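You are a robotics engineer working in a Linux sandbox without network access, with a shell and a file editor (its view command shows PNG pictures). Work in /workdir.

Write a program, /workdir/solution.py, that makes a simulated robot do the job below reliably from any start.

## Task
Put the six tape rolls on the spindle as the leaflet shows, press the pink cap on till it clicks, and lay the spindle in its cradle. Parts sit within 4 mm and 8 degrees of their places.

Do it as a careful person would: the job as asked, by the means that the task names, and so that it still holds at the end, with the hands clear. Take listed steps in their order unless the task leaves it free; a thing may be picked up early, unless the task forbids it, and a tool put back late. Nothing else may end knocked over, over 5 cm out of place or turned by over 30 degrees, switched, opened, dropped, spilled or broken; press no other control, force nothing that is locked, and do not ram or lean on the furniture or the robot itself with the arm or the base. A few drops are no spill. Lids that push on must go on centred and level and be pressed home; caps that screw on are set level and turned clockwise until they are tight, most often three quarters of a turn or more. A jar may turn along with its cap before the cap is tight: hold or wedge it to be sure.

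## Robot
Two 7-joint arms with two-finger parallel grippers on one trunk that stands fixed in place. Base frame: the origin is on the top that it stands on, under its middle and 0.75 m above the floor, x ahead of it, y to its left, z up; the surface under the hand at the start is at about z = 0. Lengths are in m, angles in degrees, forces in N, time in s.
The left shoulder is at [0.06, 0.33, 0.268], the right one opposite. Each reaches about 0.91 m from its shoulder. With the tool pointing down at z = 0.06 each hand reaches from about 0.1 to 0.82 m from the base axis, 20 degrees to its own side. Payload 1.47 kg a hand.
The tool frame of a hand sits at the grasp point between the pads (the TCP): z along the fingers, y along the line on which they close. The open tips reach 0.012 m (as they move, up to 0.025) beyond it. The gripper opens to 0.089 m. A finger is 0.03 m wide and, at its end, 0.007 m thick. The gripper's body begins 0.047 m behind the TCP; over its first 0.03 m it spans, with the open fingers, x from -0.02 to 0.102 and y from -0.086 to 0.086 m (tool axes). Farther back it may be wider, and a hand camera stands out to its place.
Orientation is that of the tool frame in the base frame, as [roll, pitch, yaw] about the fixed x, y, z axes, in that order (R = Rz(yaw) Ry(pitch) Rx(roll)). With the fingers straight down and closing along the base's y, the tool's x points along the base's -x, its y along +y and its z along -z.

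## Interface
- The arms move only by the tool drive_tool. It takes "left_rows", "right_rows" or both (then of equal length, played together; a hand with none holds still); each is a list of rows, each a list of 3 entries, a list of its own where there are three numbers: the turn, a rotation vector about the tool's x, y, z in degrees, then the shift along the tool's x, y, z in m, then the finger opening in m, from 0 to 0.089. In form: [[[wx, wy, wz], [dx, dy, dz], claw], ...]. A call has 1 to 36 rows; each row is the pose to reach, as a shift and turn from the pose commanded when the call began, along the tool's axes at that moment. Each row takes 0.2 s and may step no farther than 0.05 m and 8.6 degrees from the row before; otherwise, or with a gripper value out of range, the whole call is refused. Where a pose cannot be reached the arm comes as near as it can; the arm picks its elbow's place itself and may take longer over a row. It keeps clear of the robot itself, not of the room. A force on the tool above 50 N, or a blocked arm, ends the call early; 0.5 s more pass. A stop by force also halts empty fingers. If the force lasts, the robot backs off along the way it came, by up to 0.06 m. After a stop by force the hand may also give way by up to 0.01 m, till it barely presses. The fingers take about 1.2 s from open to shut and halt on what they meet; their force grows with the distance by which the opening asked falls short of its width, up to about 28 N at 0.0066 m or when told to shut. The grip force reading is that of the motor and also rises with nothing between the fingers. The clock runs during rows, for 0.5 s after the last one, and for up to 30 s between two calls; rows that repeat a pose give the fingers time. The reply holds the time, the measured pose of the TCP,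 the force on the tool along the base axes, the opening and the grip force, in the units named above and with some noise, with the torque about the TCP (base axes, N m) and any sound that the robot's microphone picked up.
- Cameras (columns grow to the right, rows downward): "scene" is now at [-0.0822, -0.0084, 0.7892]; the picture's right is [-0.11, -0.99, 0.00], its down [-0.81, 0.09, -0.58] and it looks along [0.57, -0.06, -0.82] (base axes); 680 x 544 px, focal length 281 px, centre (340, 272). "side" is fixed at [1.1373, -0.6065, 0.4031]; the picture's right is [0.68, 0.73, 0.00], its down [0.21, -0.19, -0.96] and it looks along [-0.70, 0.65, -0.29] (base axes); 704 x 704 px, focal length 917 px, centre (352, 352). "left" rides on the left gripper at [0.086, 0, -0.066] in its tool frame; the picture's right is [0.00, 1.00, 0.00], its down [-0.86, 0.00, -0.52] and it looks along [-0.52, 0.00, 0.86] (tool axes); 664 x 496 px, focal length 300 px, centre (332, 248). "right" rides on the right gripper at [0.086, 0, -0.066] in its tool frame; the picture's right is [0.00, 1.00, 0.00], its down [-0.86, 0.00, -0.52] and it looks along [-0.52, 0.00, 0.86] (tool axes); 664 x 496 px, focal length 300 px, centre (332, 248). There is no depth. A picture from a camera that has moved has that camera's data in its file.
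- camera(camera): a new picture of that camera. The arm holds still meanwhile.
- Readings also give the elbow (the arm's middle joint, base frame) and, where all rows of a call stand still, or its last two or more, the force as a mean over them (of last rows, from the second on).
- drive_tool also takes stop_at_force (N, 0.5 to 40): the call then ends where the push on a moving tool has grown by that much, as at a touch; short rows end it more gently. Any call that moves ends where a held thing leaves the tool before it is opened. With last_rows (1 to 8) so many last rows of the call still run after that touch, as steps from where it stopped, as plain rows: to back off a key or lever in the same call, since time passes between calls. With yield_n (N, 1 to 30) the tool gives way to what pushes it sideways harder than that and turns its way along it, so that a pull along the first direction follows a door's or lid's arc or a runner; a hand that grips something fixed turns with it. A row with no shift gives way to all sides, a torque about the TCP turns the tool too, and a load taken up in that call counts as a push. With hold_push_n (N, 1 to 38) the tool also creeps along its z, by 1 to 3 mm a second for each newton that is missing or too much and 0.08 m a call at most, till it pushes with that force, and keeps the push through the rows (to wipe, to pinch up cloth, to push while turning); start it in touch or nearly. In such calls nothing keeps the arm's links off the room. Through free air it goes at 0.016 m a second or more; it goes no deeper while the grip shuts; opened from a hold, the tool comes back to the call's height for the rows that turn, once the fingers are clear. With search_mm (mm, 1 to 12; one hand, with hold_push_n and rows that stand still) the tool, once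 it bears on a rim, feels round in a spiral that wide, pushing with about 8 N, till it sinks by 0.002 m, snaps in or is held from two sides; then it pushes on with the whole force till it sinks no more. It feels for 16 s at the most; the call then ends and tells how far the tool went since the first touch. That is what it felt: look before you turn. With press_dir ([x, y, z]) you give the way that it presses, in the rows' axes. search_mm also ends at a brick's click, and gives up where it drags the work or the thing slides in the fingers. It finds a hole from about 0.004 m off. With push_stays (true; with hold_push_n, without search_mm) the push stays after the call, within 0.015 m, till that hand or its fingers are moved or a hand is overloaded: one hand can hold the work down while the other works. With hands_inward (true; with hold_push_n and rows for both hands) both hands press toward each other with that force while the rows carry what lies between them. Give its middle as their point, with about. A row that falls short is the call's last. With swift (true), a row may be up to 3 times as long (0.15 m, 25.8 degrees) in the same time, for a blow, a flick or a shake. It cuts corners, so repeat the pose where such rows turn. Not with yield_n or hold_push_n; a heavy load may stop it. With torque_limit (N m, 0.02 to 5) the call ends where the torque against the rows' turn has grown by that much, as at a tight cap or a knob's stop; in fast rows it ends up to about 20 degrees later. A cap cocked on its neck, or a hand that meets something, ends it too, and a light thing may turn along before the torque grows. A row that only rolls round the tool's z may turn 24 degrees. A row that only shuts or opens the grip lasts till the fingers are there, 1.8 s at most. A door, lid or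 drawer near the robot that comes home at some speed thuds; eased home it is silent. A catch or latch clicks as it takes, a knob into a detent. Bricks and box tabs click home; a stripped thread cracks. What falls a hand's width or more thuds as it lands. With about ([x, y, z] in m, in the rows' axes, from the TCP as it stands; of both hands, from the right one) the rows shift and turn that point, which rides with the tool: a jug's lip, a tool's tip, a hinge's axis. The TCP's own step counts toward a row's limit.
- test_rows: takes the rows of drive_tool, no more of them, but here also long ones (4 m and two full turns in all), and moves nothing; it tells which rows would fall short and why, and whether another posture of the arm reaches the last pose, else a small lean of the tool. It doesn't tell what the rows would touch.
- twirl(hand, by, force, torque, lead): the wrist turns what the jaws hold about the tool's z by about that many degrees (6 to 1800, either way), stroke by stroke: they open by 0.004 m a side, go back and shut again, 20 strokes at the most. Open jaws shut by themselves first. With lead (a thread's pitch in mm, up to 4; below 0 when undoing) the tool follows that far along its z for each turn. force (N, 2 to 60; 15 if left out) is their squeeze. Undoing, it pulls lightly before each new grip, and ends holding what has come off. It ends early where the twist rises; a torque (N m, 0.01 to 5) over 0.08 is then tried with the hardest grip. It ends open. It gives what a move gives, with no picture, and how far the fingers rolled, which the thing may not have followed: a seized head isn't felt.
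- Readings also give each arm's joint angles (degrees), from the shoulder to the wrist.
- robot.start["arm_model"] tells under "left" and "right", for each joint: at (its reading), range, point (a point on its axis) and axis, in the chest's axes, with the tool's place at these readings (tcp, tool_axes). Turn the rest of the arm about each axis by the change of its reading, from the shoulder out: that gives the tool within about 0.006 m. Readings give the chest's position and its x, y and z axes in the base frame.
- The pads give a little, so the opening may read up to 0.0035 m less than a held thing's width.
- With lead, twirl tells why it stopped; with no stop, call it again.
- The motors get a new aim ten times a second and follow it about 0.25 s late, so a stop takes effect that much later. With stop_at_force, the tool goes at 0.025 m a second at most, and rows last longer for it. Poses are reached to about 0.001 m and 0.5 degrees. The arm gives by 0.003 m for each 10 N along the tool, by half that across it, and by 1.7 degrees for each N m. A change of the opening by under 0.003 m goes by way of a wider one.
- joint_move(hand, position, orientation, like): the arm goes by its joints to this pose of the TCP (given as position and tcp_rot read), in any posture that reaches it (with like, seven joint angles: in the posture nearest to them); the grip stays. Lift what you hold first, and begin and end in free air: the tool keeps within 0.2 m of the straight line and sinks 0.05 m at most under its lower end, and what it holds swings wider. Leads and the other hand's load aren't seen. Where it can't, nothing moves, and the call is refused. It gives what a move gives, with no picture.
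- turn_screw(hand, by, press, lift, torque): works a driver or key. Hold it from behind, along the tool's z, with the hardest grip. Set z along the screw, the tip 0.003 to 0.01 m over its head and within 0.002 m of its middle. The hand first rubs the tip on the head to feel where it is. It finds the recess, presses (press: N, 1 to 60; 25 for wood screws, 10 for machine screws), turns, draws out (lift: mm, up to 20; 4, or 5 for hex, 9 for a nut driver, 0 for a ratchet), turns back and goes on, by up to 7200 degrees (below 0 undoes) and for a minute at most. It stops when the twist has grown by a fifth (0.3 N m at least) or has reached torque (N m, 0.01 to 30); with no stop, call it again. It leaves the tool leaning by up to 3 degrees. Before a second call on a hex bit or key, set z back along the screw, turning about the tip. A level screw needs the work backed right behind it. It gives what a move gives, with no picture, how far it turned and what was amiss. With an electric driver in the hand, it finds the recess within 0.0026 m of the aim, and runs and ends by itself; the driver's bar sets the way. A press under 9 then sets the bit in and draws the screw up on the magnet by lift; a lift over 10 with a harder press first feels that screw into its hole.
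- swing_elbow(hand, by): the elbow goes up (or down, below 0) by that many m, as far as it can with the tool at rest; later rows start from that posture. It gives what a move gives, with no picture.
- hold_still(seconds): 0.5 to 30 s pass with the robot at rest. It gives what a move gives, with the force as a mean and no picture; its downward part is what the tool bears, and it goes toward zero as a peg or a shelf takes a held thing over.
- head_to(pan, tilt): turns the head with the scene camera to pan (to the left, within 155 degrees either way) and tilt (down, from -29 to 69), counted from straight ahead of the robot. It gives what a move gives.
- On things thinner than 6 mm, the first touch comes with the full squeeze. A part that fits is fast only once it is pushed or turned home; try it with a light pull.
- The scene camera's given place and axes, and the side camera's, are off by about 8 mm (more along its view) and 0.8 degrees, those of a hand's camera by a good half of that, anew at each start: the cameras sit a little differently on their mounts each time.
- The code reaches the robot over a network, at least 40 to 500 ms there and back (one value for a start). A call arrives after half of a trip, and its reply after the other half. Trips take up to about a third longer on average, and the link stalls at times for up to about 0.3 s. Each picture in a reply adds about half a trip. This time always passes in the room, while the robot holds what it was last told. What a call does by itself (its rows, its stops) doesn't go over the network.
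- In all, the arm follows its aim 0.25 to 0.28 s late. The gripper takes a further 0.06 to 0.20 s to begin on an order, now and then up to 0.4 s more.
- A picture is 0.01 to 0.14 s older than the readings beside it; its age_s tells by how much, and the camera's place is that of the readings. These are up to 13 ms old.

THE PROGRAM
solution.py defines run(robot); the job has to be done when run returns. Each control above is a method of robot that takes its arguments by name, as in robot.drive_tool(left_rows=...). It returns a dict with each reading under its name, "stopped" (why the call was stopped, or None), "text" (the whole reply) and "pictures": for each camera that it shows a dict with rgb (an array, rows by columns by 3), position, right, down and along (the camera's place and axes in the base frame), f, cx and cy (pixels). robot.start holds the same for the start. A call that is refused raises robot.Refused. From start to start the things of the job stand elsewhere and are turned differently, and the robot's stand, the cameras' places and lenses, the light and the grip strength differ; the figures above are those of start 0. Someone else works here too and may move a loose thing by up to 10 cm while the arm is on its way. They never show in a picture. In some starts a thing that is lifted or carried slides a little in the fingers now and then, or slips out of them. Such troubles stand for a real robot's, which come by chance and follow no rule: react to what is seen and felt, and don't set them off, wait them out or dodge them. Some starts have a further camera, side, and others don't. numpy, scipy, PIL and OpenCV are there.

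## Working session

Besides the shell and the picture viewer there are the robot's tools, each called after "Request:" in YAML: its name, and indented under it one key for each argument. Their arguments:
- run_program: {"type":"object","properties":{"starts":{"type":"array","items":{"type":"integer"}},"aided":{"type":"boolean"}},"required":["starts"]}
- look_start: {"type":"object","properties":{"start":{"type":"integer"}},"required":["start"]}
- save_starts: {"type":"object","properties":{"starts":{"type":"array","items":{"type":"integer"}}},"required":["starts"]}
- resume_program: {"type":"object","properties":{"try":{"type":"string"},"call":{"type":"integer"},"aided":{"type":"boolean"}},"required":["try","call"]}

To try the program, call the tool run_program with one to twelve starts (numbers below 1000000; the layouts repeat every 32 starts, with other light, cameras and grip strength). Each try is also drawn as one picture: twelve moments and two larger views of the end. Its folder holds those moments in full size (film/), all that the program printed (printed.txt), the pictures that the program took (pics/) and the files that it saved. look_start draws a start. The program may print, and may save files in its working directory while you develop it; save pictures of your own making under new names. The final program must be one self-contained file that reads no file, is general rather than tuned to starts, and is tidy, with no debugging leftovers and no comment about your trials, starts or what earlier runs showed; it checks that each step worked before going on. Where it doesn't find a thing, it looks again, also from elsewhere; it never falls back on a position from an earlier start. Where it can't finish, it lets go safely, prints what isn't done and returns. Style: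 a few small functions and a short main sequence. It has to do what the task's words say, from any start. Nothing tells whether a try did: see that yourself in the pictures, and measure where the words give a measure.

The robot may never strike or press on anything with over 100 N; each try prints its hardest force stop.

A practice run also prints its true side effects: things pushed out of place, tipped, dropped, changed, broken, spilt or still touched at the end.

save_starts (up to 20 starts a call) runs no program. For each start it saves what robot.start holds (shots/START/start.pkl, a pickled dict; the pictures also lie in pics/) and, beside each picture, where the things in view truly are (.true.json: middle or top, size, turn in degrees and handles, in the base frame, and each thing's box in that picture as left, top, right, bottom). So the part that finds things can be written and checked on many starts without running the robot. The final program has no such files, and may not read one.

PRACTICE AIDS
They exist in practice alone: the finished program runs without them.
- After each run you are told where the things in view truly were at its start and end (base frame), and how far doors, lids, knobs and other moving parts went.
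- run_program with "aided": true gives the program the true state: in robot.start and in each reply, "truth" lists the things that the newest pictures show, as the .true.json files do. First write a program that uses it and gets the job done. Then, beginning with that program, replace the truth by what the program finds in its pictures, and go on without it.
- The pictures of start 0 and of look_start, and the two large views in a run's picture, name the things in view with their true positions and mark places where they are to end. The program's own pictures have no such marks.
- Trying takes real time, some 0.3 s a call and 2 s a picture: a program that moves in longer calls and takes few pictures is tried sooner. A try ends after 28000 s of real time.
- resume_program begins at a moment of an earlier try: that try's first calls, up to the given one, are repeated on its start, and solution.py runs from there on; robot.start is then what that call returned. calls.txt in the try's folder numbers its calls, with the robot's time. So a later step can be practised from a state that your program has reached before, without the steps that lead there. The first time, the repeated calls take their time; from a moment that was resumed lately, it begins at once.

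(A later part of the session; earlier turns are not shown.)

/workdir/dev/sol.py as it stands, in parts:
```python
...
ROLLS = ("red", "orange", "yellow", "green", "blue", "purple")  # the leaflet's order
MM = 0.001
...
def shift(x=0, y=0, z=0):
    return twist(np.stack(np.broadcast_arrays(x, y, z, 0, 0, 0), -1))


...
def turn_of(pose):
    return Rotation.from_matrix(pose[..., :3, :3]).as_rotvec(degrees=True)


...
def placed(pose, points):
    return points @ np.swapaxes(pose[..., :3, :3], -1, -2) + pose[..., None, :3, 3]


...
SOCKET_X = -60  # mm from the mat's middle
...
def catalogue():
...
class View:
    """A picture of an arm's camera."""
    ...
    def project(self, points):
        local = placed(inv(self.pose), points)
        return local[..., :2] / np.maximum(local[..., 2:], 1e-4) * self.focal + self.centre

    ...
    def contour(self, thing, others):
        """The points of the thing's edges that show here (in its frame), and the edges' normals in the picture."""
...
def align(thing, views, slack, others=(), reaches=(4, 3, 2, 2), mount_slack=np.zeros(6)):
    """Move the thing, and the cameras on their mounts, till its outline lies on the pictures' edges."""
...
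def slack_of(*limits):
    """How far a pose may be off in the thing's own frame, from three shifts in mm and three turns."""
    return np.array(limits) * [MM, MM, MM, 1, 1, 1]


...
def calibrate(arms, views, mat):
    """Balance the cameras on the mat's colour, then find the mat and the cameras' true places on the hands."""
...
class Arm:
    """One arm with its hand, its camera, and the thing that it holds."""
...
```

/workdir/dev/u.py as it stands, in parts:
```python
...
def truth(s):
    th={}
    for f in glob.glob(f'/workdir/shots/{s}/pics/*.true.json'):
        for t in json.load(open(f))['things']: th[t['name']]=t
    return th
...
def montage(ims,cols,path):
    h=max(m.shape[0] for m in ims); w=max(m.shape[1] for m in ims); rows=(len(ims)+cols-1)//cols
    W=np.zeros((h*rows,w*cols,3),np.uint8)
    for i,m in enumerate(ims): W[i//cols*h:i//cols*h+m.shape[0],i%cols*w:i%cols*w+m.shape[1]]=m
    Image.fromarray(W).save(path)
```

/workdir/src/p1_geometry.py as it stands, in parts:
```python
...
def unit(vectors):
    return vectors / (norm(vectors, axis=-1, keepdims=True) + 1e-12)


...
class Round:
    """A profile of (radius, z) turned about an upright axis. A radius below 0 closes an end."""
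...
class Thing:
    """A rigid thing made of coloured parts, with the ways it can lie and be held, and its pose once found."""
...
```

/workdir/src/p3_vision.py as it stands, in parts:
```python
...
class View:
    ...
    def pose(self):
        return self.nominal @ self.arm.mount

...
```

```bash
cd /workdir; cat src/p5_bench.py src/p6_job.py dev/hooks.py dev/mk.py
```

```text
# ---------------------------------------------------------------- moving among the things

LANE = (-0.27, 0.55)  # each arm keeps between these distances to its own side of the trunk
PARK = (0.44, 0.37, 0.3, 0, 0)  # x, y to the arm's side, z, yaw to the arm's side, pitch
LOOKOUTS = [(0.42, 0.18, 0.3, -170, 0), (0.46, 0.06, 0.26, -90, 0), (0.55, 0.14, 0.26, 0, 0),
            (0.43, 0.02, 0.22, 30, 25), (0.44, 0.28, 0.28, 90, 0), PARK]
FINGER_GAP = 0.016  # how much wider than a thing the fingers open
STANDOFF = shift(z=-0.06)  # from where the hand goes straight in to a grasp


class Bench:
    """Both arms and all the things, as last seen."""

    def __init__(self, robot):
        self.arms, self.things = [Arm(robot, "left"), Arm(robot, "right")], catalogue()
        self.mounted = []  # the colours that are on the spindle

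    def __getitem__(self, key):
        if self.things[key].pose is None:
            raise Trouble(f"the {self.things[key].name} was not found")
        return self.things[key]

    def standing(self, *ignored):
        """The things whose places are known, but for those in a hand and the ignored."""
        ignored = [*ignored, *(arm.load for arm in self.arms)]
        return [thing for thing in self.things.values() if thing.pose is not None and thing not in ignored]

    def near(self, thing):
        return [other for other in self.standing(thing, self.things["mat"], self.things["leaflet"])
                if norm((other.pose - thing.pose)[:3, 3]) < 0.15]

    def crowding(self, points, margin, wanted, ignored=None, arm=None):
        """A cost for each set of points: 0 with the wanted room beyond the margin, endless without the margin."""
        low, high = points.reshape(-1, 3).min(0) - 0.1, points.reshape(-1, 3).max(0) + 0.1
        rooms = [points[..., 2]]
        if arm:
            rooms += [arm.sign * points[..., 1] - LANE[0], LANE[1] - arm.sign * points[..., 1]]
        for thing in self.standing(ignored):
            corners = placed(thing.pose, thing.corners)
            if (corners.max(0) > low).all() and (corners.min(0) < high).all():
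                rooms.append(thing.distance(points, np.max(margin) + wanted))
        rooms = np.array([(room - margin).reshape(len(points), -1).min(1) for room in rooms])
        return np.where(rooms.min(0) > 0, 2 * (np.clip(1 - rooms / wanted, 0, 1) ** 2).sum(0), np.inf)

    def above(self, arm, poses, extra=0):
        """The poses, raised till the hand and its load pass over everything but the leaflet."""
        tops = [placed(thing.pose, thing.corners)[:, 2].max() for thing in self.standing(self.things["leaflet"])]
        lowest = placed(poses, arm.outfit()[0])[..., 2].min(-1)
        return shift(z=np.maximum(max(tops, default=0.15) + 0.03 + extra - lowest, 0)) @ poses

    def hand_cost(self, poses, thing):
        """How tight it is for the hand to come to these grasps of a thing, from above or from its standoff."""
        (wide, room), shut = hand_points(thing.width + FINGER_GAP), hand_points(thing.width)
        cost = np.where(poses[:, 2, 2] < -0.1, 0, np.inf)
        way = [poses, poses @ shift(z=-0.03), poses @ STANDOFF, shift(z=0.05) @ poses, shift(z=0.05) @ poses @ STANDOFF,
               shift(z=0.1) @ poses]
        for stops, points, room in ((poses[:, None], *shut), (np.stack(way, 1), wide, room)):
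            free = np.isfinite(cost)
            if free.any():
                cost[free] = np.maximum(cost[free], self.crowding(placed(stops[free], points), room, 0.015, thing))
        return cost

    def postures(self, arm, poses, entries, cost=0):
        """For each pose, a cost and the best joint angles above its entry, from which it is reached straight."""
        cost, joints = cost + np.zeros(len(poses)), np.zeros((len(poses), 7))
        free = np.flatnonzero(np.isfinite(cost))
        if len(free):
            swings = np.repeat([0, 20, 40, -20], len(free))
            low, high = (np.tile(each, (4, 1, 1)) for each in (poses[free], self.above(arm, entries[free])))
            upper, upper_spare = arm.solve(high, arm.first_guess(high, swings))
            lower, lower_spare = arm.solve(low, upper)
            spare = np.minimum(upper_spare, lower_spare)
            strain = np.where(spare > 6, np.clip(1 - spare / 35, 0, 1) ** 2 * 2, np.inf)
            strain += abs(swings) / 100 + np.clip(25 - upper[:, 0], 0, None) / 30 + abs(lower[:, 1]) / 100
            strain += self.crowding(np.stack([arm.balls(upper), arm.balls(lower)], 1), 0.055, 0.04, arm=arm)
            strain += abs(upper - arm.read("joint angles")).max(1) / 600
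            best = strain.reshape(4, -1).argmin(0) * len(free) + np.arange(len(free))
            cost[free], joints[free] = cost[free] + strain[best], upper[best]
        return cost, joints

    def travel(self, arm, joints):
        """Rise, then swing to these joint angles' pose, at a height at which the whole way is free."""
        goal, (points, room) = arm.links(joints[None])[2], arm.outfit()
        for extra in (0, 0.04, 0.1, 0.16):
            ends = self.above(arm, np.array([arm.pose, goal[0]]), extra)
            first, last = arm.solve(ends, np.array([arm.read("joint angles"), joints]))[0]
            way = np.linspace(first, last, 16)
            if np.isfinite(self.crowding(placed(arm.links(way)[2], points)[None], room + 0.012, 0.01)):
                if ends[0, 2, 3] > arm.pose[2, 3] + 0.003:
                    arm.drive(ends[0])
                return arm.swing_to(last)
        raise Trouble(f"the {arm.side} arm has no free way")

    def station(self, arm, x, y, z, yaw, pitch):
        pose = (shift(x, arm.sign * y, z) @ hand_down(arm.sign * yaw, pitch))[None]
        cost, joints = self.postures(arm, pose, pose)
        if np.isfinite(cost[0]) and norm(arm.way_to(pose[0])[:3]) > 0.005:
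            self.travel(arm, joints[0])

    def take(self, thing, goals):
        """Pick a thing up in such a way that it can be put at one of these poses. Returns the arm."""
        for arm in self.arms:
            if arm.load is thing:
                return arm
        thing.pose = levelled(thing.pose if thing.pose[2, 2] > 0 or len(thing.grasps) != 9 else thing.pose @ turn(x=180))
        likings, grasps = (np.array(column) for column in zip(*thing.grasps))
        grasps = turn(z=AROUND) @ grasps[:, None]
        picks, puts = (thing.pose @ grasps).reshape(-1, 4, 4), (goals @ grasps[:, :, None]).reshape(-1, 4, 4)
        pick_room, put_room, plans = self.hand_cost(picks, thing), self.hand_cost(puts, thing), []
        for arm in self.arms:
            put_cost = self.postures(arm, puts, puts, put_room)[0].reshape(len(grasps), -1).min(1)
            cost, joints = self.postures(arm, picks, picks @ STANDOFF, pick_room + np.repeat(likings + put_cost, len(AROUND)))
            plans.append((cost.min(), arm, grasps.reshape(-1, 4, 4)[cost.argmin()], joints[cost.argmin()]))
        cost, arm, grasp, joints = min(plans, key=lambda plan: plan[0])
        if not np.isfinite(cost):
            raise Trouble(f"no hand can get at the {thing.name}")
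        self.station(self.arms[arm is self.arms[0]], *PARK)
        self.travel(arm, joints)
        arm.claw = thing.width + FINGER_GAP
        for standoff in (STANDOFF, shift(z=-0.03)):
            self.check(thing, arm.look(), slack_of(2, 2, 1, 3, 3, 0))
            arm.drive(thing.pose @ grasp @ standoff)
        self.check(thing, arm.look(), slack_of(1.5, 1.5, 0.7, 2, 2, 0))
        if arm.creep(thing.pose @ grasp, 5):
            arm.drive(arm.pose @ STANDOFF)
            raise Trouble(f"the fingers met something at the {thing.name}")
        arm.set_fingers(0)
        arm.load, arm.grip, arm.origin = thing, levelled(inv(arm.pose) @ thing.pose, (0, 1, 0)) @ turn(z=90), thing.pose
        arm.creep(shift(z=0.02) @ arm.pose, 15)
        return arm

    def check(self, thing, view, slack, others=None):
        """Measure a thing anew in a close picture."""
        if measure(thing, [view], slack, self.near(thing) if others is None else others) < SURE:
            raise Trouble(f"the {thing.name} is not where it was")

    def check_load(self, arm, view):
        """Measure how the load sits in the fingers, in which it may have slid."""
        self.check(arm.load, view, slack_of(4, 0.5, 4, 1, 6, 0), ())
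        arm.grip = inv(arm.pose) @ arm.load.pose

    def bring(self, arm, base, goals, slack):
        """Carry the load to above one of these poses on the base thing and look at both. Returns that pose."""
        goals = (goals[:, None] @ turn(z=AROUND)).reshape(-1, 4, 4)
        puts = arm.holding(base.pose @ goals)
        cost, joints = self.postures(arm, puts, puts, self.hand_cost(puts, arm.load))
        if not np.isfinite(cost.min()):
            raise Trouble(f"the {arm.load.name} cannot be brought to the {base.name} as it is held")
        self.travel(arm, joints[cost.argmin()])
        self.sight(arm, base, slack)
        return goals[cost.argmin()]

    def sight(self, arm, base, slack):
        view = arm.look()
        self.check_load(arm, view)
        self.check(base, view, slack, [arm.load, *self.near(base)])

    def release(self, arm):
        """Open the fingers and draw back from the load."""
        opening, arm.load = arm.load.width + FINGER_GAP, None
        arm.set_fingers(opening)
        arm.drive(arm.pose @ STANDOFF)

    def survey(self, attempt=0):
        """Look over the table with each free hand, from other places at each attempt, and find all things."""
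        views, offset = [], np.array([0.015, 0.03, -0.01, 20, 5]) * (0, 1, -1)[attempt % 3]
        for arm in self.arms:
            self.station(arm, *PARK)
        for arm in (arm for arm in self.arms if not arm.load):
            arm.set_fingers(WIDE_OPEN)
            for lookout in LOOKOUTS:
                self.station(arm, *(lookout if lookout is PARK else lookout + offset))
                views.append(arm.look())
        things = self.things
        if things["socket"].pose is None:
            calibrate(self.arms, views, things["mat"])
            things["socket"].pose = things["mat"].pose @ shift(x=SOCKET_X * MM)
        find_leaflet(things["leaflet"], views)
        for key in ["cradle", "rack"] if "pink" in self.mounted else ["cradle", "spindle", *SEATS]:
            thing = things[key]
            if key not in self.mounted and thing not in (arm.load for arm in self.arms):
                hints = [] if thing.pose is None else [thing.pose]
                find(thing, views, things["leaflet"], [things[colour] for colour in self.mounted if colour != "pink"], hints)


# ---------------------------------------------------------------- the job

DOWN = np.array([0, 0, -1.0])
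STAYS = slack_of(1, 1, 0.3, 0, 0, 0)  # how far off a thing may be that stands in a known place
SWAYS = slack_of(1.5, 1.5, 0.3, 1, 1, 0)  # and the spindle in its socket


def height_on(base, thing):
    return (inv(base.pose) @ thing.pose)[2, 3]


def slide_on(bench, arm, base, goal, entry, slack):
    """Lower the load to its goal on the base thing; `entry` is how high above the goal the two first meet."""
    arm.drive(arm.holding(base.pose @ shift(z=entry + 0.008) @ goal))
    bench.sight(arm, base, slack)
    arm.drive(arm.holding(base.pose @ shift(z=entry + 0.003) @ goal))
    if arm.creep(arm.holding(base.pose @ shift(z=entry - 0.005) @ goal), 4, 0.0015):
        arm.push(DOWN, 8, search_mm=4)
    if height_on(base, arm.load) > goal[2, 3] + entry - 0.003:
        raise Trouble(f"the {arm.load.name} does not go in")
    arm.creep(arm.holding(base.pose @ goal), 5, 0.003)


def stand_spindle(bench):
    spindle, socket = bench["spindle"], bench["socket"]
    arm = bench.take(spindle, (socket.pose @ IN_SOCKET)[None])
    goal = bench.bring(arm, socket, IN_SOCKET[None], STAYS)
    slide_on(bench, arm, socket, goal, 0.014, STAYS)
    bench.release(arm)
    spindle.pose = socket.pose @ IN_SOCKET
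    bench.check(spindle, arm.look(), SWAYS)


def thread(bench, colour):
    roll, spindle, seat = bench[colour], bench["spindle"], SEATS[colour] * MM
    goal = shift(z=max(seat + MM, 0.011))
    arm = bench.take(roll, (spindle.pose @ goal)[None])
    goal = bench.bring(arm, spindle, goal[None], SWAYS)
    slide_on(bench, arm, spindle, goal, 0.0525 - goal[2, 3], SWAYS)
    bench.release(arm)
    roll.pose = spindle.pose @ shift(z=seat)
    bench.check(roll, arm.look(), slack_of(1, 1, 1, 1, 1, 0))
    bench.mounted.append(colour)


def press_cap(bench):
    cap, spindle, goal = bench["pink"], bench["spindle"], shift(z=SEATS["pink"] * MM)
    arm = bench.take(cap, (spindle.pose @ goal)[None])
    goal = bench.bring(arm, spindle, goal[None], SWAYS)
    slide_on(bench, arm, spindle, goal, 0.0215, SWAYS)
    arm.push(DOWN, 25, 20)
    bench.release(arm)
    bench.check(cap, arm.look(), slack_of(1, 1, 2, 1, 1, 0))
    bench.mounted.append("pink")
    bench.things["rack"].pose = spindle.pose
    for key in ("spindle", *SEATS):
        bench.things[key].pose = None


def lay_down(bench):
    rack, cradle, goals = bench["rack"], bench["cradle"], turn(z=[0, 180]) @ IN_CRADLE
    arm = bench.take(rack, cradle.pose @ goals)
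    loose = slack_of(2, 2, 0.5, 1, 1, 1.5)
    goal = bench.bring(arm, cradle, goals, loose)
    arm.drive(arm.holding(cradle.pose @ shift(z=0.04) @ goal))
    bench.sight(arm, cradle, loose)
    arm.drive(arm.holding(cradle.pose @ shift(z=0.036) @ goal))
    arm.creep(arm.holding(cradle.pose @ shift(z=-0.002) @ goal), 3, 0.002)
    bench.release(arm)
    view = arm.look()
    bench.check(rack, view, slack_of(2, 2, 2, 2, 2, 0))
    bench.check(cradle, view, loose)


def run(robot):
    bench = Bench(robot)
    bench.survey()
    stand_spindle(bench)
    for colour in ROLLS:
        thread(bench, colour)
    press_cap(bench)
    lay_down(bench)
    for arm in bench.arms:
        bench.station(arm, *PARK)
import pickle as _pk, time as _tm, traceback as _tb, os as _os
np.set_printoptions(suppress=True,linewidth=200,precision=1)
_LOG=open('dev.log','w'); _S={'n':0,'truth':{},'t':0,'ims':[],'bench':None,'calls':[]}
_NM={'spindle':'tape spindle','loaded spindle':'tape spindle','cradle':'wooden cradle','pink cap':'end cap',**{c+' roll':c+' tape roll' for c in ROLLS}}
def _L(*a): print(*a,file=_LOG,flush=True)
class _Robot:
    def __init__(s,r): s._r=r; s.start=r.start; s.Refused=r.Refused
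    def __getattr__(s,name):
        def call(**k):
            _S['n']+=1
            try: r=getattr(s._r,name)(**k)
            except s._r.Refused as e: _L('  #%d'%_S['n'],name,'REFUSED',e); _S['calls'].append((name,k,str(e))); raise
            _S['calls'].append((name,k,r))
            if 'truth' in r: _S['truth']={t['name']:t for t in r['truth']}
            if name in('drive_tool','joint_move'):
                h=k.get('hand') or('left' if 'left_rows' in k else 'right'); o={a:b for a,b in k.items() if a in('stop_at_force','hold_push_n','search_mm')}
                q=np.array(r[h+'_joint angles']); b=_S['bench']; arm=b.arms[h=='right']; B=arm.balls(q[None])[0]; lf=b.things['leaflet']
                extra={a:v for a,v in r.items() if not a.startswith(('left_','right_','chest','head')) and a not in('t','text','pictures','truth','stopped')}
                _L('  #%d %.1f'%(_S['n'],r['t']),h[0],name[:5],o or '',np.array(r[h+'_position'])*1e3,'w%.1f'%(r[h+'_gripper_width']*1e3),'F',np.array(r[h+'_ft_force']),'q',q.round().astype(int),
                   'dq%.0f'%abs(q-k['like']).max() if 'like' in k else '','y%.0f'%(abs(B[:,1]).max()*1e3+55),'' if lf.pose is None else 'L%.0f'%(lf.distance(B,1).min()*1e3-55),r['stopped'] or '',extra or '')
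            return r
        return call
def _overlay(th,v,others,label,size=330):
    uv=v.project(placed(th.pose,v.contour(th,others)[0])); c=v.project(placed(th.pose,th.corners)); half=min(330,np.ptp(c,axis=0).max()*.6); c=c.mean(0); k=size/2/half
    M=np.array([[k,0,(half-c[0])*k],[0,k,(half-c[1])*k]]); m=cv2.warpAffine(v.image,M,(size,size),flags=cv2.INTER_CUBIC).clip(0,255).astype(np.uint8)
    for p in uv: cv2.circle(m,tuple(np.round(M@[*p,1]).astype(int).tolist()),1,(0,255,0),-1)
    cv2.putText(m,label,(3,14),0,.5,(255,0,0),2); return m
_measure=measure
def measure(thing,views,slack,others=()):
    p0=thing.pose; s=_measure(thing,views,slack,others); t=_S['truth'].get(_NM.get(thing.name)); e=''
    if t:
        c=placed(thing.pose,np.array([[0,0,.028*(thing.name=='cradle')]]))[0]; e=('err',(c-t['centre'])*1e3,'tilt %.1f/%d'%(np.degrees(np.arccos(min(1,thing.pose[2,2]))),t['tilt']))
    d=inv(p0)@thing.pose
    _L('    M%d'%len(views),thing.name,'sup %.2f col %.2f'%(s,colour_share(thing,views)),'moved',d[:3,3]*1e3,turn_of(d),*e)
    if len(views)==1: _S['ims'].append(_overlay(thing,views[0],others,'#%d %s %.2f'%(_S['n'],thing.name,s)))
    return s
_binit=Bench.__init__
def _init(s,r): _binit(s,r); _S['bench']=s
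Bench.__init__=_init
_tinit=Trouble.__init__
def _t(s,*a): _tinit(s,*a); _L('TROUBLE',*a)
Trouble.__init__=_t
def _wrap(name):
    f=globals()[name]
    def g(b,*a): _L('==',name,*a,'cpu %.0f'%_tm.process_time()); return f(b,*a)
    globals()[name]=g
for _n in('stand_spindle','thread','press_cap','lay_down','clear_socket'):
    if _n in globals(): _wrap(_n)
_run=run
def run(robot):
    try: _run(_Robot(robot))
    except Exception: _L(_tb.format_exc()); print('CRASH',_tb.format_exc()[-300:])
    finally:
        _L('END cpu %.0f'%_tm.process_time()); I=_S['ims']
        for j in range(0,len(I),24):
            J=I[j:j+24]; J+=[0*J[0]]*(-len(J)%6); cv2.imwrite('fits%d.png'%(j//24),np.vstack([np.hstack(J[i:i+6]) for i in range(0,len(J),6)])[...,::-1])
        _pk.dump((robot.start,_S['calls']),open('calls.pkl','wb'))
import sys,glob
parts=sorted(glob.glob('/workdir/src/p*.py'))
src=''.join(open(p).read() for p in parts)
open('/workdir/dev/sol.py','w').write(src)
for extra in sys.argv[1:]: src+='\n\n'+open('/workdir/dev/'+extra).read()
open('/workdir/solution.py','w').write(src)
```

View /workdir/runs/009_start20/fits0.png

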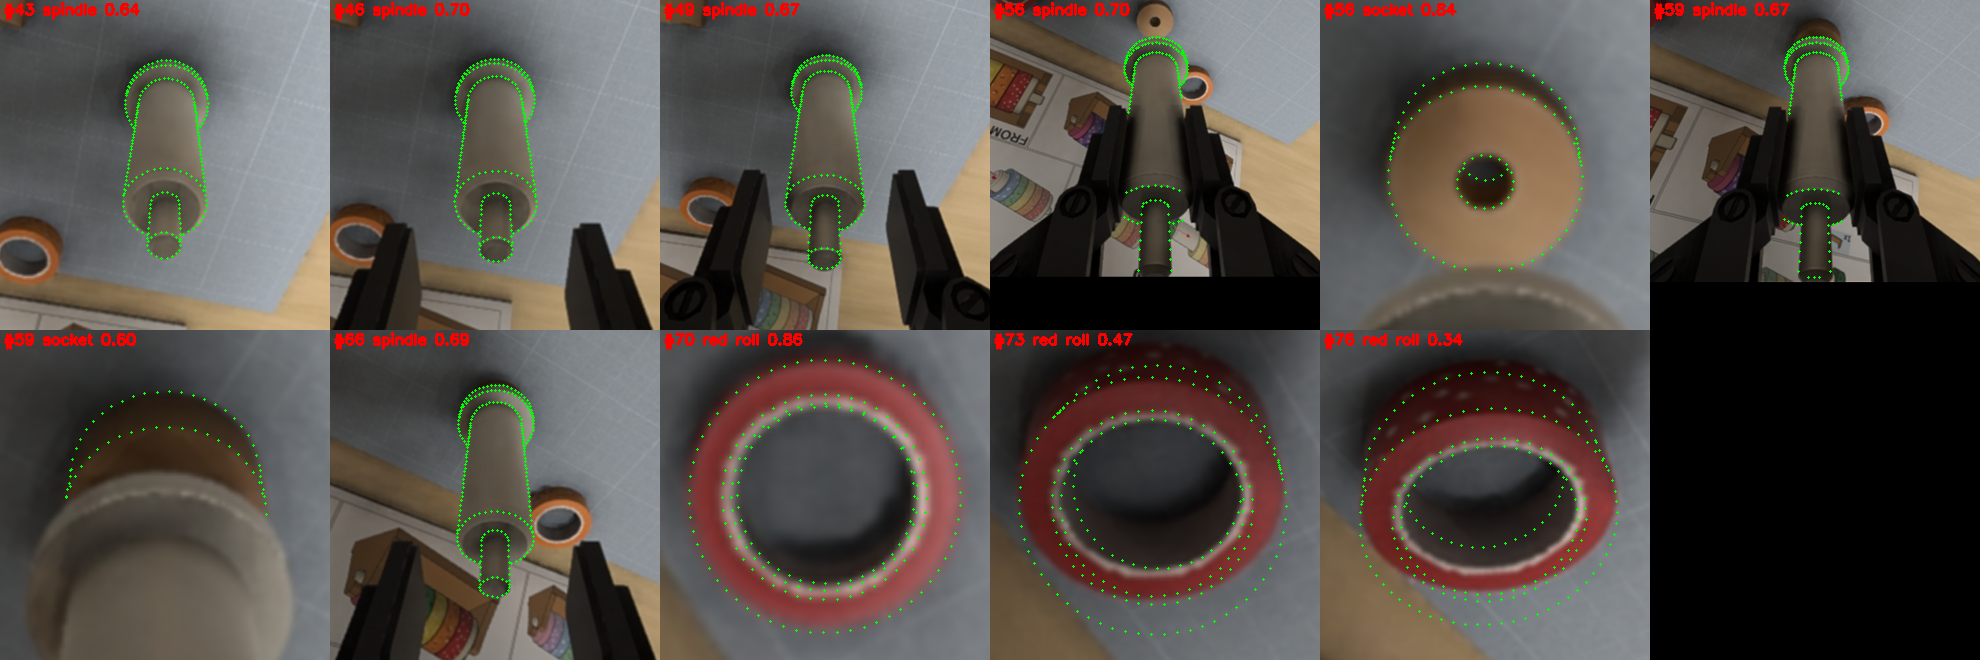

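```bash
cd /workdir; ls runs/009_start20 runs/009_start20/pics | head -60; cat dev/u.py; cat dev/off.py
```

```text
runs/009_start20:
calls.pkl
calls.txt
dev.log
film
film.png
fits0.png
pics
printed.txt
solution.py

runs/009_start20/pics:
000_left.json
000_left.png
000_right.json
000_right.png
000_scene.json
000_scene.png
000_side.json
000_side.png
008_left.json
008_left.png
011_left.json
011_left.png
015_left.json
015_left.png
018_left.json
018_left.png
022_left.json
022_left.png
026_left.json
026_left.png
031_right.json
031_right.png
035_right.json
035_right.png
038_right.json
038_right.png
042_right.json
042_right.png
045_right.json
045_right.png
049_right.json
049_right.png
053_right.json
053_right.png
057_right.json
057_right.png
060_right.json
060_right.png
069_right.json
069_right.png
073_right.json
073_right.png
081_right.json
081_right.png
086_right.json
086_right.png
089_right.json
089_right.png
import numpy as np, pickle, json, glob, cv2
from scipy.spatial.transform import Rotation as Rot
from PIL import Image
def start(s): return pickle.load(open(f'/workdir/shots/{s}/start.pkl','rb'))
def truth(s):
    th={}
    for f in glob.glob(f'/workdir/shots/{s}/pics/*.true.json'):
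        for t in json.load(open(f))['things']: th[t['name']]=t
    return th
def loadpic(path):
    p=json.load(open(path+'.json'))
    p={k:(np.array(v) if isinstance(v,list) else v) for k,v in p.items()}
    p['rgb']=np.array(Image.open(path+'.png').convert('RGB')); return p
def proj(p,X):
    d=np.asarray(X,float)-p['position']; z=d@p['along']
    return np.stack([p['cx']+p['f']*(d@p['right'])/z,p['cy']+p['f']*(d@p['down'])/z],-1)
def back(p,u,v,z):
    d=p['along']+p['right']*(u-p['cx'])/p['f']+p['down']*(v-p['cy'])/p['f']
    return p['position']+d*(z-p['position'][2])/d[2]
def topdown(p,z,x0,x1,y0,y1,res):
    xs=np.arange(x0,x1,res); ys=np.arange(y0,y1,res)
    X=np.stack(np.broadcast_arrays(xs[:,None],ys[None,:],z),-1)
    uv=proj(p,X).astype(np.float32)
    return cv2.remap(p['rgb'],uv[...,0],uv[...,1],cv2.INTER_CUBIC)
def montage(ims,cols,path):
    h=max(m.shape[0] for m in ims); w=max(m.shape[1] for m in ims); rows=(len(ims)+cols-1)//cols
    W=np.zeros((h*rows,w*cols,3),np.uint8)
    for i,m in enumerate(ims): W[i//cols*h:i//cols*h+m.shape[0],i%cols*w:i%cols*w+m.shape[1]]=m
    Image.fromarray(W).save(path)
from sol import *
from u import montage
import pickle,time,sys
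np.set_printoptions(suppress=True,linewidth=200,precision=1)
class R: pass
NAMES={'spindle':'tape spindle','cradle':'wooden cradle','pink':'end cap','mat':'tape board','leaflet':'rack leaflet',**{c:c+' tape roll' for c in ROLLS}}
def load(run):
    st,log=pickle.load(open(f'/workdir/runs/{run}/log.pkl','rb')); r=R(); r.start=st
    arms={h:Arm(r,h) for h in('left','right')}; V=[]
    for h,rd,p,q in log: arms[h].reading=rd; V.append(View(arms[h],p))
    return arms,V,{t['name']:t for t in st['truth']},log
def overlay(th,v,others=(),size=400):
    P,n=v.contour(th,others); uv=v.project(placed(th.pose,P)); c=v.project(placed(th.pose,th.corners)); half=min(330,np.ptp(c,axis=0).max()*.6); c=c.mean(0); k=size/2/half
    M=np.array([[k,0,(half-c[0])*k],[0,k,(half-c[1])*k]]); m=cv2.warpAffine(v.image,M,(size,size),flags=cv2.INTER_CUBIC).clip(0,255).astype(np.uint8)
    for p in uv: cv2.circle(m,tuple(np.round(M@[*p,1]).astype(int)),1,(0,255,0),-1)
    return m
def err(k,th,T):
    t=T[NAMES[k]]; c=placed(th.pose,np.array([[0,0,.028] if k=='cradle' else [0,.0965,.133] if k=='leaflet' else [0,0,.012] if k=='mat' else [0,0,0]]))[0]
    return (c-t['centre'])*1e3,np.degrees(np.arccos(min(1,th.pose[2,2])))-t['tilt'],(np.degrees(np.arctan2(th.pose[1,0],th.pose[0,0]))-t['yaw']+90)%180-90
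def calib(run,show=True):
    arms,V,T,log=load(run); things=catalogue()
    calibrate(list(arms.values()),V,things['mat'])
    if show: print(run,[np.r_[a.mount[:3,3]*1e3,turn_of(a.mount)] for a in arms.values()],'mat err',err('mat',things['mat'],T)[0])
    return arms,V,T,things
if __name__=='__main__':
    for s in sys.argv[1:]:
        arms,V,T,things=calib('008_start'+s); ims=[]
        for k,th in reversed(things.items()):
            if k in('mat','rack'): continue
            t=time.time(); f=find(th,V,things['leaflet']) if k!='leaflet' else [0,(find_leaflet(th,V),)]
            if th.pose is None: print('  ',k,'NOT FOUND',[round(x[0],2) for x in f[1:]]); continue
            e=err(k,th,T); e0=err('mat',things['mat'],T)[0]*[1,1,0]; bad=abs(e[0]-e0).max()>(5 if k=='leaflet' else 1.5) or abs(e[1])>3 or len(f)>2; bad and print('  ',k,e[0],'tilt %.0f yaw %.0f'%e[1:],[round(float(x[0]),2) for x in f[1:]],'%.1fs'%(time.time()-t))
            ims.append(overlay(th,min(V,key=lambda v:norm((v.pose-th.pose)[:3,3])/(1e-3+v.at(v.open,placed(th.pose,th.corners)).mean()))))
        montage(ims,5,'/workdir/pics/m.png')
```

```bash
cd /workdir/dev; cat > rp.py <<'EOF'
# offline: load calls.pkl -> calibrated arms, views with truth
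from sol import *
from u import montage
import pickle,time,sys
np.set_printoptions(suppress=True,linewidth=200,precision=1)
class R: pass
NAMES={'spindle':'tape spindle','rack':'tape spindle','cradle':'wooden cradle','pink':'end cap','mat':'tape board','leaflet':'rack leaflet',**{c:c+' tape roll' for c in ROLLS}}
def load(run):
    st,calls=pickle.load(open(f'/workdir/runs/{run}/calls.pkl','rb')); r=R(); r.start=st
    arms={h:Arm(r,h) for h in('left','right')}; V={}
    for n,(name,k,rep) in enumerate(calls,1):
        if isinstance(rep,str): continue
        if name=='camera':
            h=k['camera']; v=V[n]=View(arms[h],rep['pictures'][h]); v.tool=arms[h].pose; v.opening=arms[h].opening
            v.truth={t['name']:t for t in rep.get('truth',[])}; v.rgb=rep['pictures'][h]['rgb']
        elif 'left_position' in rep:
            for a in arms.values(): a.reading=rep
    things=catalogue(); calibrate(list(arms.values()),list(V.values())[:12],things['mat'])
    things["socket"].pose = things["mat"].pose @ shift(x=SOCKET_X * MM)
    return arms,V,things,calls
def overlay(th,v,others=(),size=800,poses=None,half=None):
    c=v.project(placed(th.pose,th.corners)); half=half or min(330,np.ptp(c,axis=0).max()*.6); c=c.mean(0); k=size/2/half
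    M=np.array([[k,0,(half-c[0])*k],[0,k,(half-c[1])*k]]); m=cv2.warpAffine(v.rgb,M,(size,size),flags=cv2.INTER_CUBIC)
    m=(255*(m/255.)**.7).astype(np.uint8); p0=th.pose
    for th.pose,col in zip(poses or [p0],[(0,255,0),(255,0,0),(0,0,255)]):
        for p in v.project(placed(th.pose,v.contour(th,others)[0])): cv2.circle(m,tuple(np.round(M@[*p,1]).astype(int).tolist()),1,col,-1)
    th.pose=p0
    return m
EOF
cat > t1.py <<'EOF'
from rp import *
arms,V,th,calls=load('009_start20')
print([np.r_[a.mount[:3,3]*1e3,turn_of(a.mount)] for a in arms.values()])
s=th['spindle']; ims=[]
for n in (49,56):
    v=V[n]; t=v.truth['tape spindle']; print(t)
    s.pose=shift(*t['centre']); p0=s.pose
    print(align(s,[v],slack_of(2,2,2,3,3,0)),(s.pose-p0)[:3,3]*1e3,turn_of(s.pose))
    ims.append(overlay(s,v,poses=[p0,s.pose],size=950))
montage(ims,2,'/workdir/pics/m.png')
EOF
python3 t1.py
```

```text
[array([-1.3, -1.6, -3.8, -0.3,  0.1,  0.2]), array([ 0.2, -2.3, -0.7, -0.4,  0.3, -0.2])]
{'name': 'tape spindle', 'centre': [0.468, -0.18, 0.075], 'size': [0.042, 0.042, 0.134], 'yaw': 17.0, 'tilt': 0, 'foot_top_z': [0.008, 0.142]}
0.65575380491305 [ 0.5 -0.5 -0.3] [0.1 0.3 0. ]
{'name': 'tape spindle', 'centre': [0.391, -0.041, 0.161], 'size': [0.042, 0.042, 0.134], 'yaw': 32.0, 'tilt': 0, 'foot_top_z': [0.094, 0.228]}
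0.6898462132218925 [ 0.8 -0.7  0.2] [-0.1  0.5 -0. ]
```

View /workdir/pics/m.png

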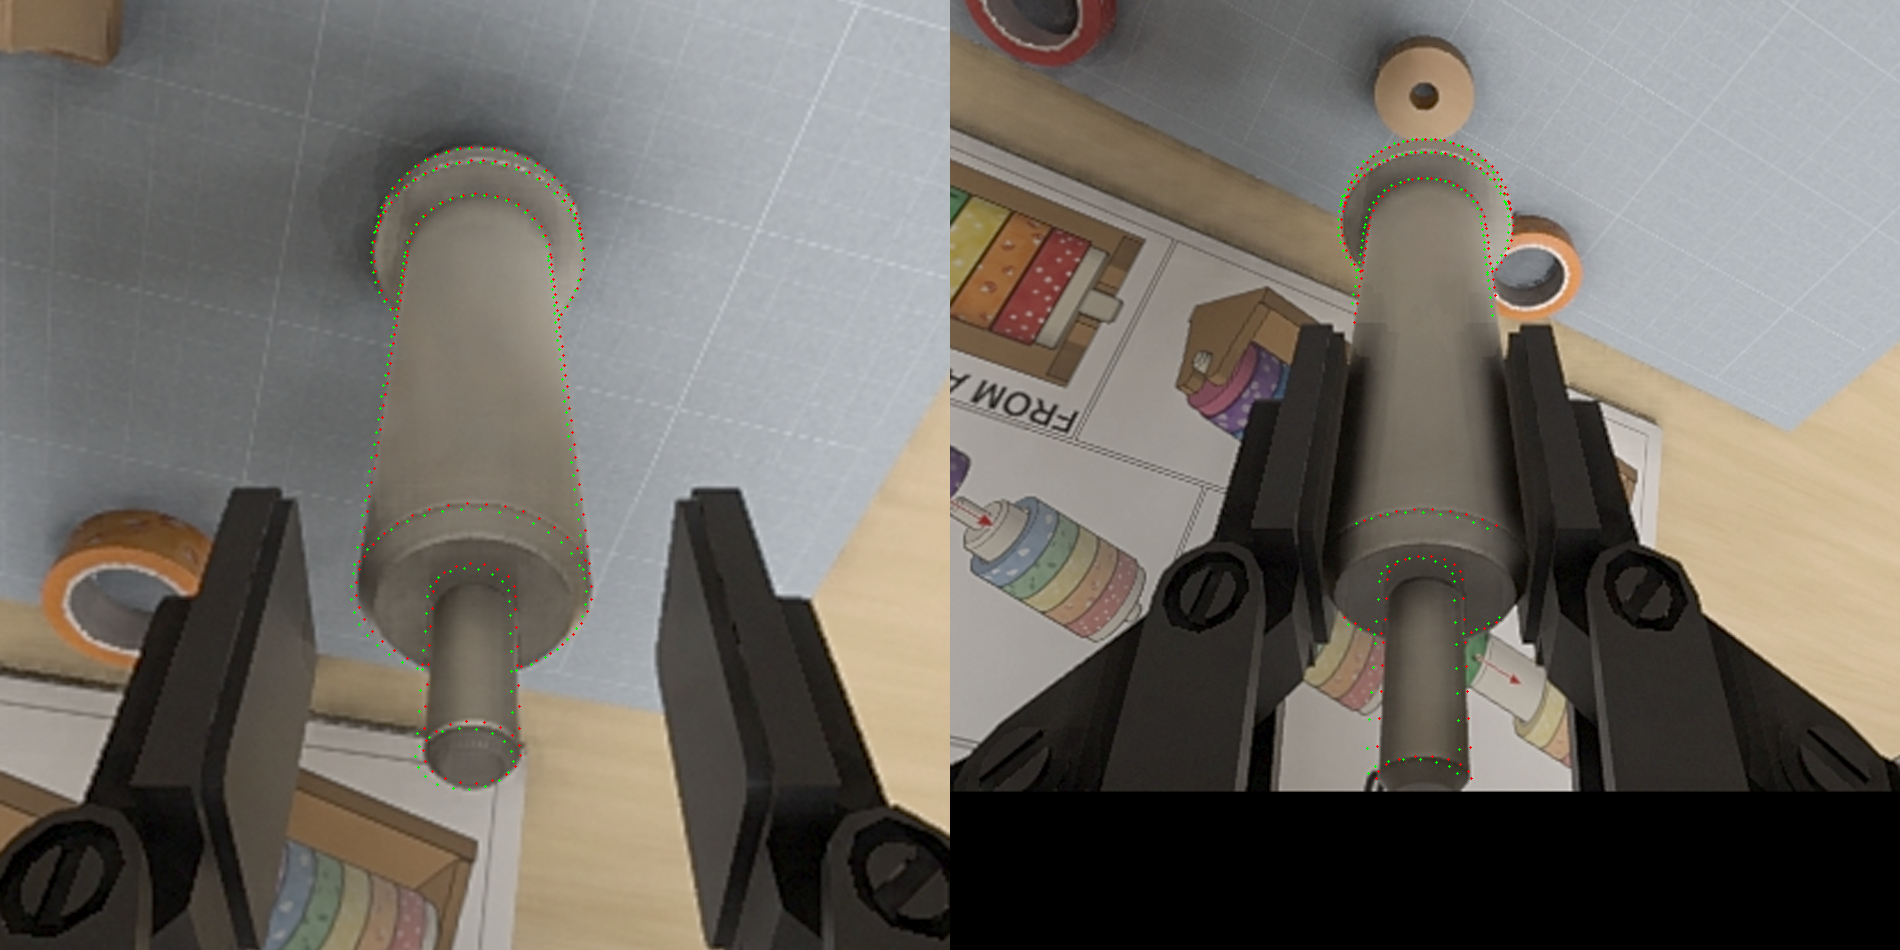

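```bash
cd /workdir/dev; cat > t2.py <<'EOF'
from rp import *
arms,V,th,calls=load('009_start20')
s=th['spindle']; 
vs=[V[n] for n in (43,46,49)]+[v for n,v in V.items() if 23<n<41]
s.pose=shift(.468,-.18,.075)
print(align(s,vs,slack_of(2,2,.3,.1,.1,0)),s.pose[:3,3]*1e3); P=s.pose
# edge strength of circles (r,z) 
def circ(v,r,z,lo=-1.2,hi=1.2):
    e=v.pose[:3,3]-P[:3,3]; a=np.arctan2(e[1],e[0])+np.linspace(lo,hi,60)
    pts=lambda r,z:placed(P,np.c_[r*np.cos(a),r*np.sin(a),z+0*a]*MM)
    uv=v.project(pts(r,z)); t=unit(np.gradient(uv,axis=0)); n=t[:,::-1]*[-1,1]
    g=lambda q:cv2.remap(v.image,q[None].astype(np.float32),None,cv2.INTER_CUBIC)[0].mean(1)
    return abs(g(uv+.7*n)-g(uv-.7*n)).mean()
for name,rs,zs in(('body top',np.arange(10,15.1,.25),np.arange(40,49,.25)),('pin top',np.arange(2.5,6,.25),np.arange(62,69,.25)),('flange',np.arange(19,22.1,.25),np.arange(-55,-43,.25))):
    S=np.array([[sum(circ(v,r,z,-1.9,1.9) if name!='flange' else circ(v,r,z) for v in vs[:3]) for z in zs] for r in rs])
    from scipy.ndimage import maximum_filter as mf
    for i,j in zip(*np.where(S==mf(S,5))): print(name,rs[i],zs[j],round(S[i,j],1))
ims=[]
s2=Thing('x',[Round(0,[(-9,40),(14.3,40),(14.3,68),(-9,68)])]); s2.pose=P
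for v in vs[:3]+[V[66]]:
    if v is V[66]: s2.pose=shift(.395,-.038,.077)
    c=v.project(placed(s2.pose,np.array([[0,0,.054]])))[0]; half=70;k=475/2/half*2
    M=np.array([[k,0,(half-c[0])*k],[0,k,(half-c[1])*k]]); m=cv2.warpAffine(v.rgb,M,(950,950),flags=cv2.INTER_CUBIC); ims.append(np.clip((m-30.)*2,0,255).astype(np.uint8))
montage(ims[1:3],2,'/workdir/pics/m.png')
EOF
python3 t2.py
```

```text
0.7325352967154153 [ 468.6 -180.3   74.7]
body top 11.25 40.75 14.1
body top 12.0 47.75 55.0
body top 14.25 44.25 27.5
pin top 2.5 64.25 41.5
pin top 3.75 68.75 28.1
pin top 4.75 66.75 71.0
pin top 5.0 62.0 26.7
flange 19.0 -48.75 15.4
flange 19.0 -43.25 11.6
flange 20.5 -53.25 65.0
flange 20.75 -52.25 65.4
flange 21.0 -51.5 65.2
flange 21.5 -46.0 46.9
flange 22.0 -55.0 11.9
```

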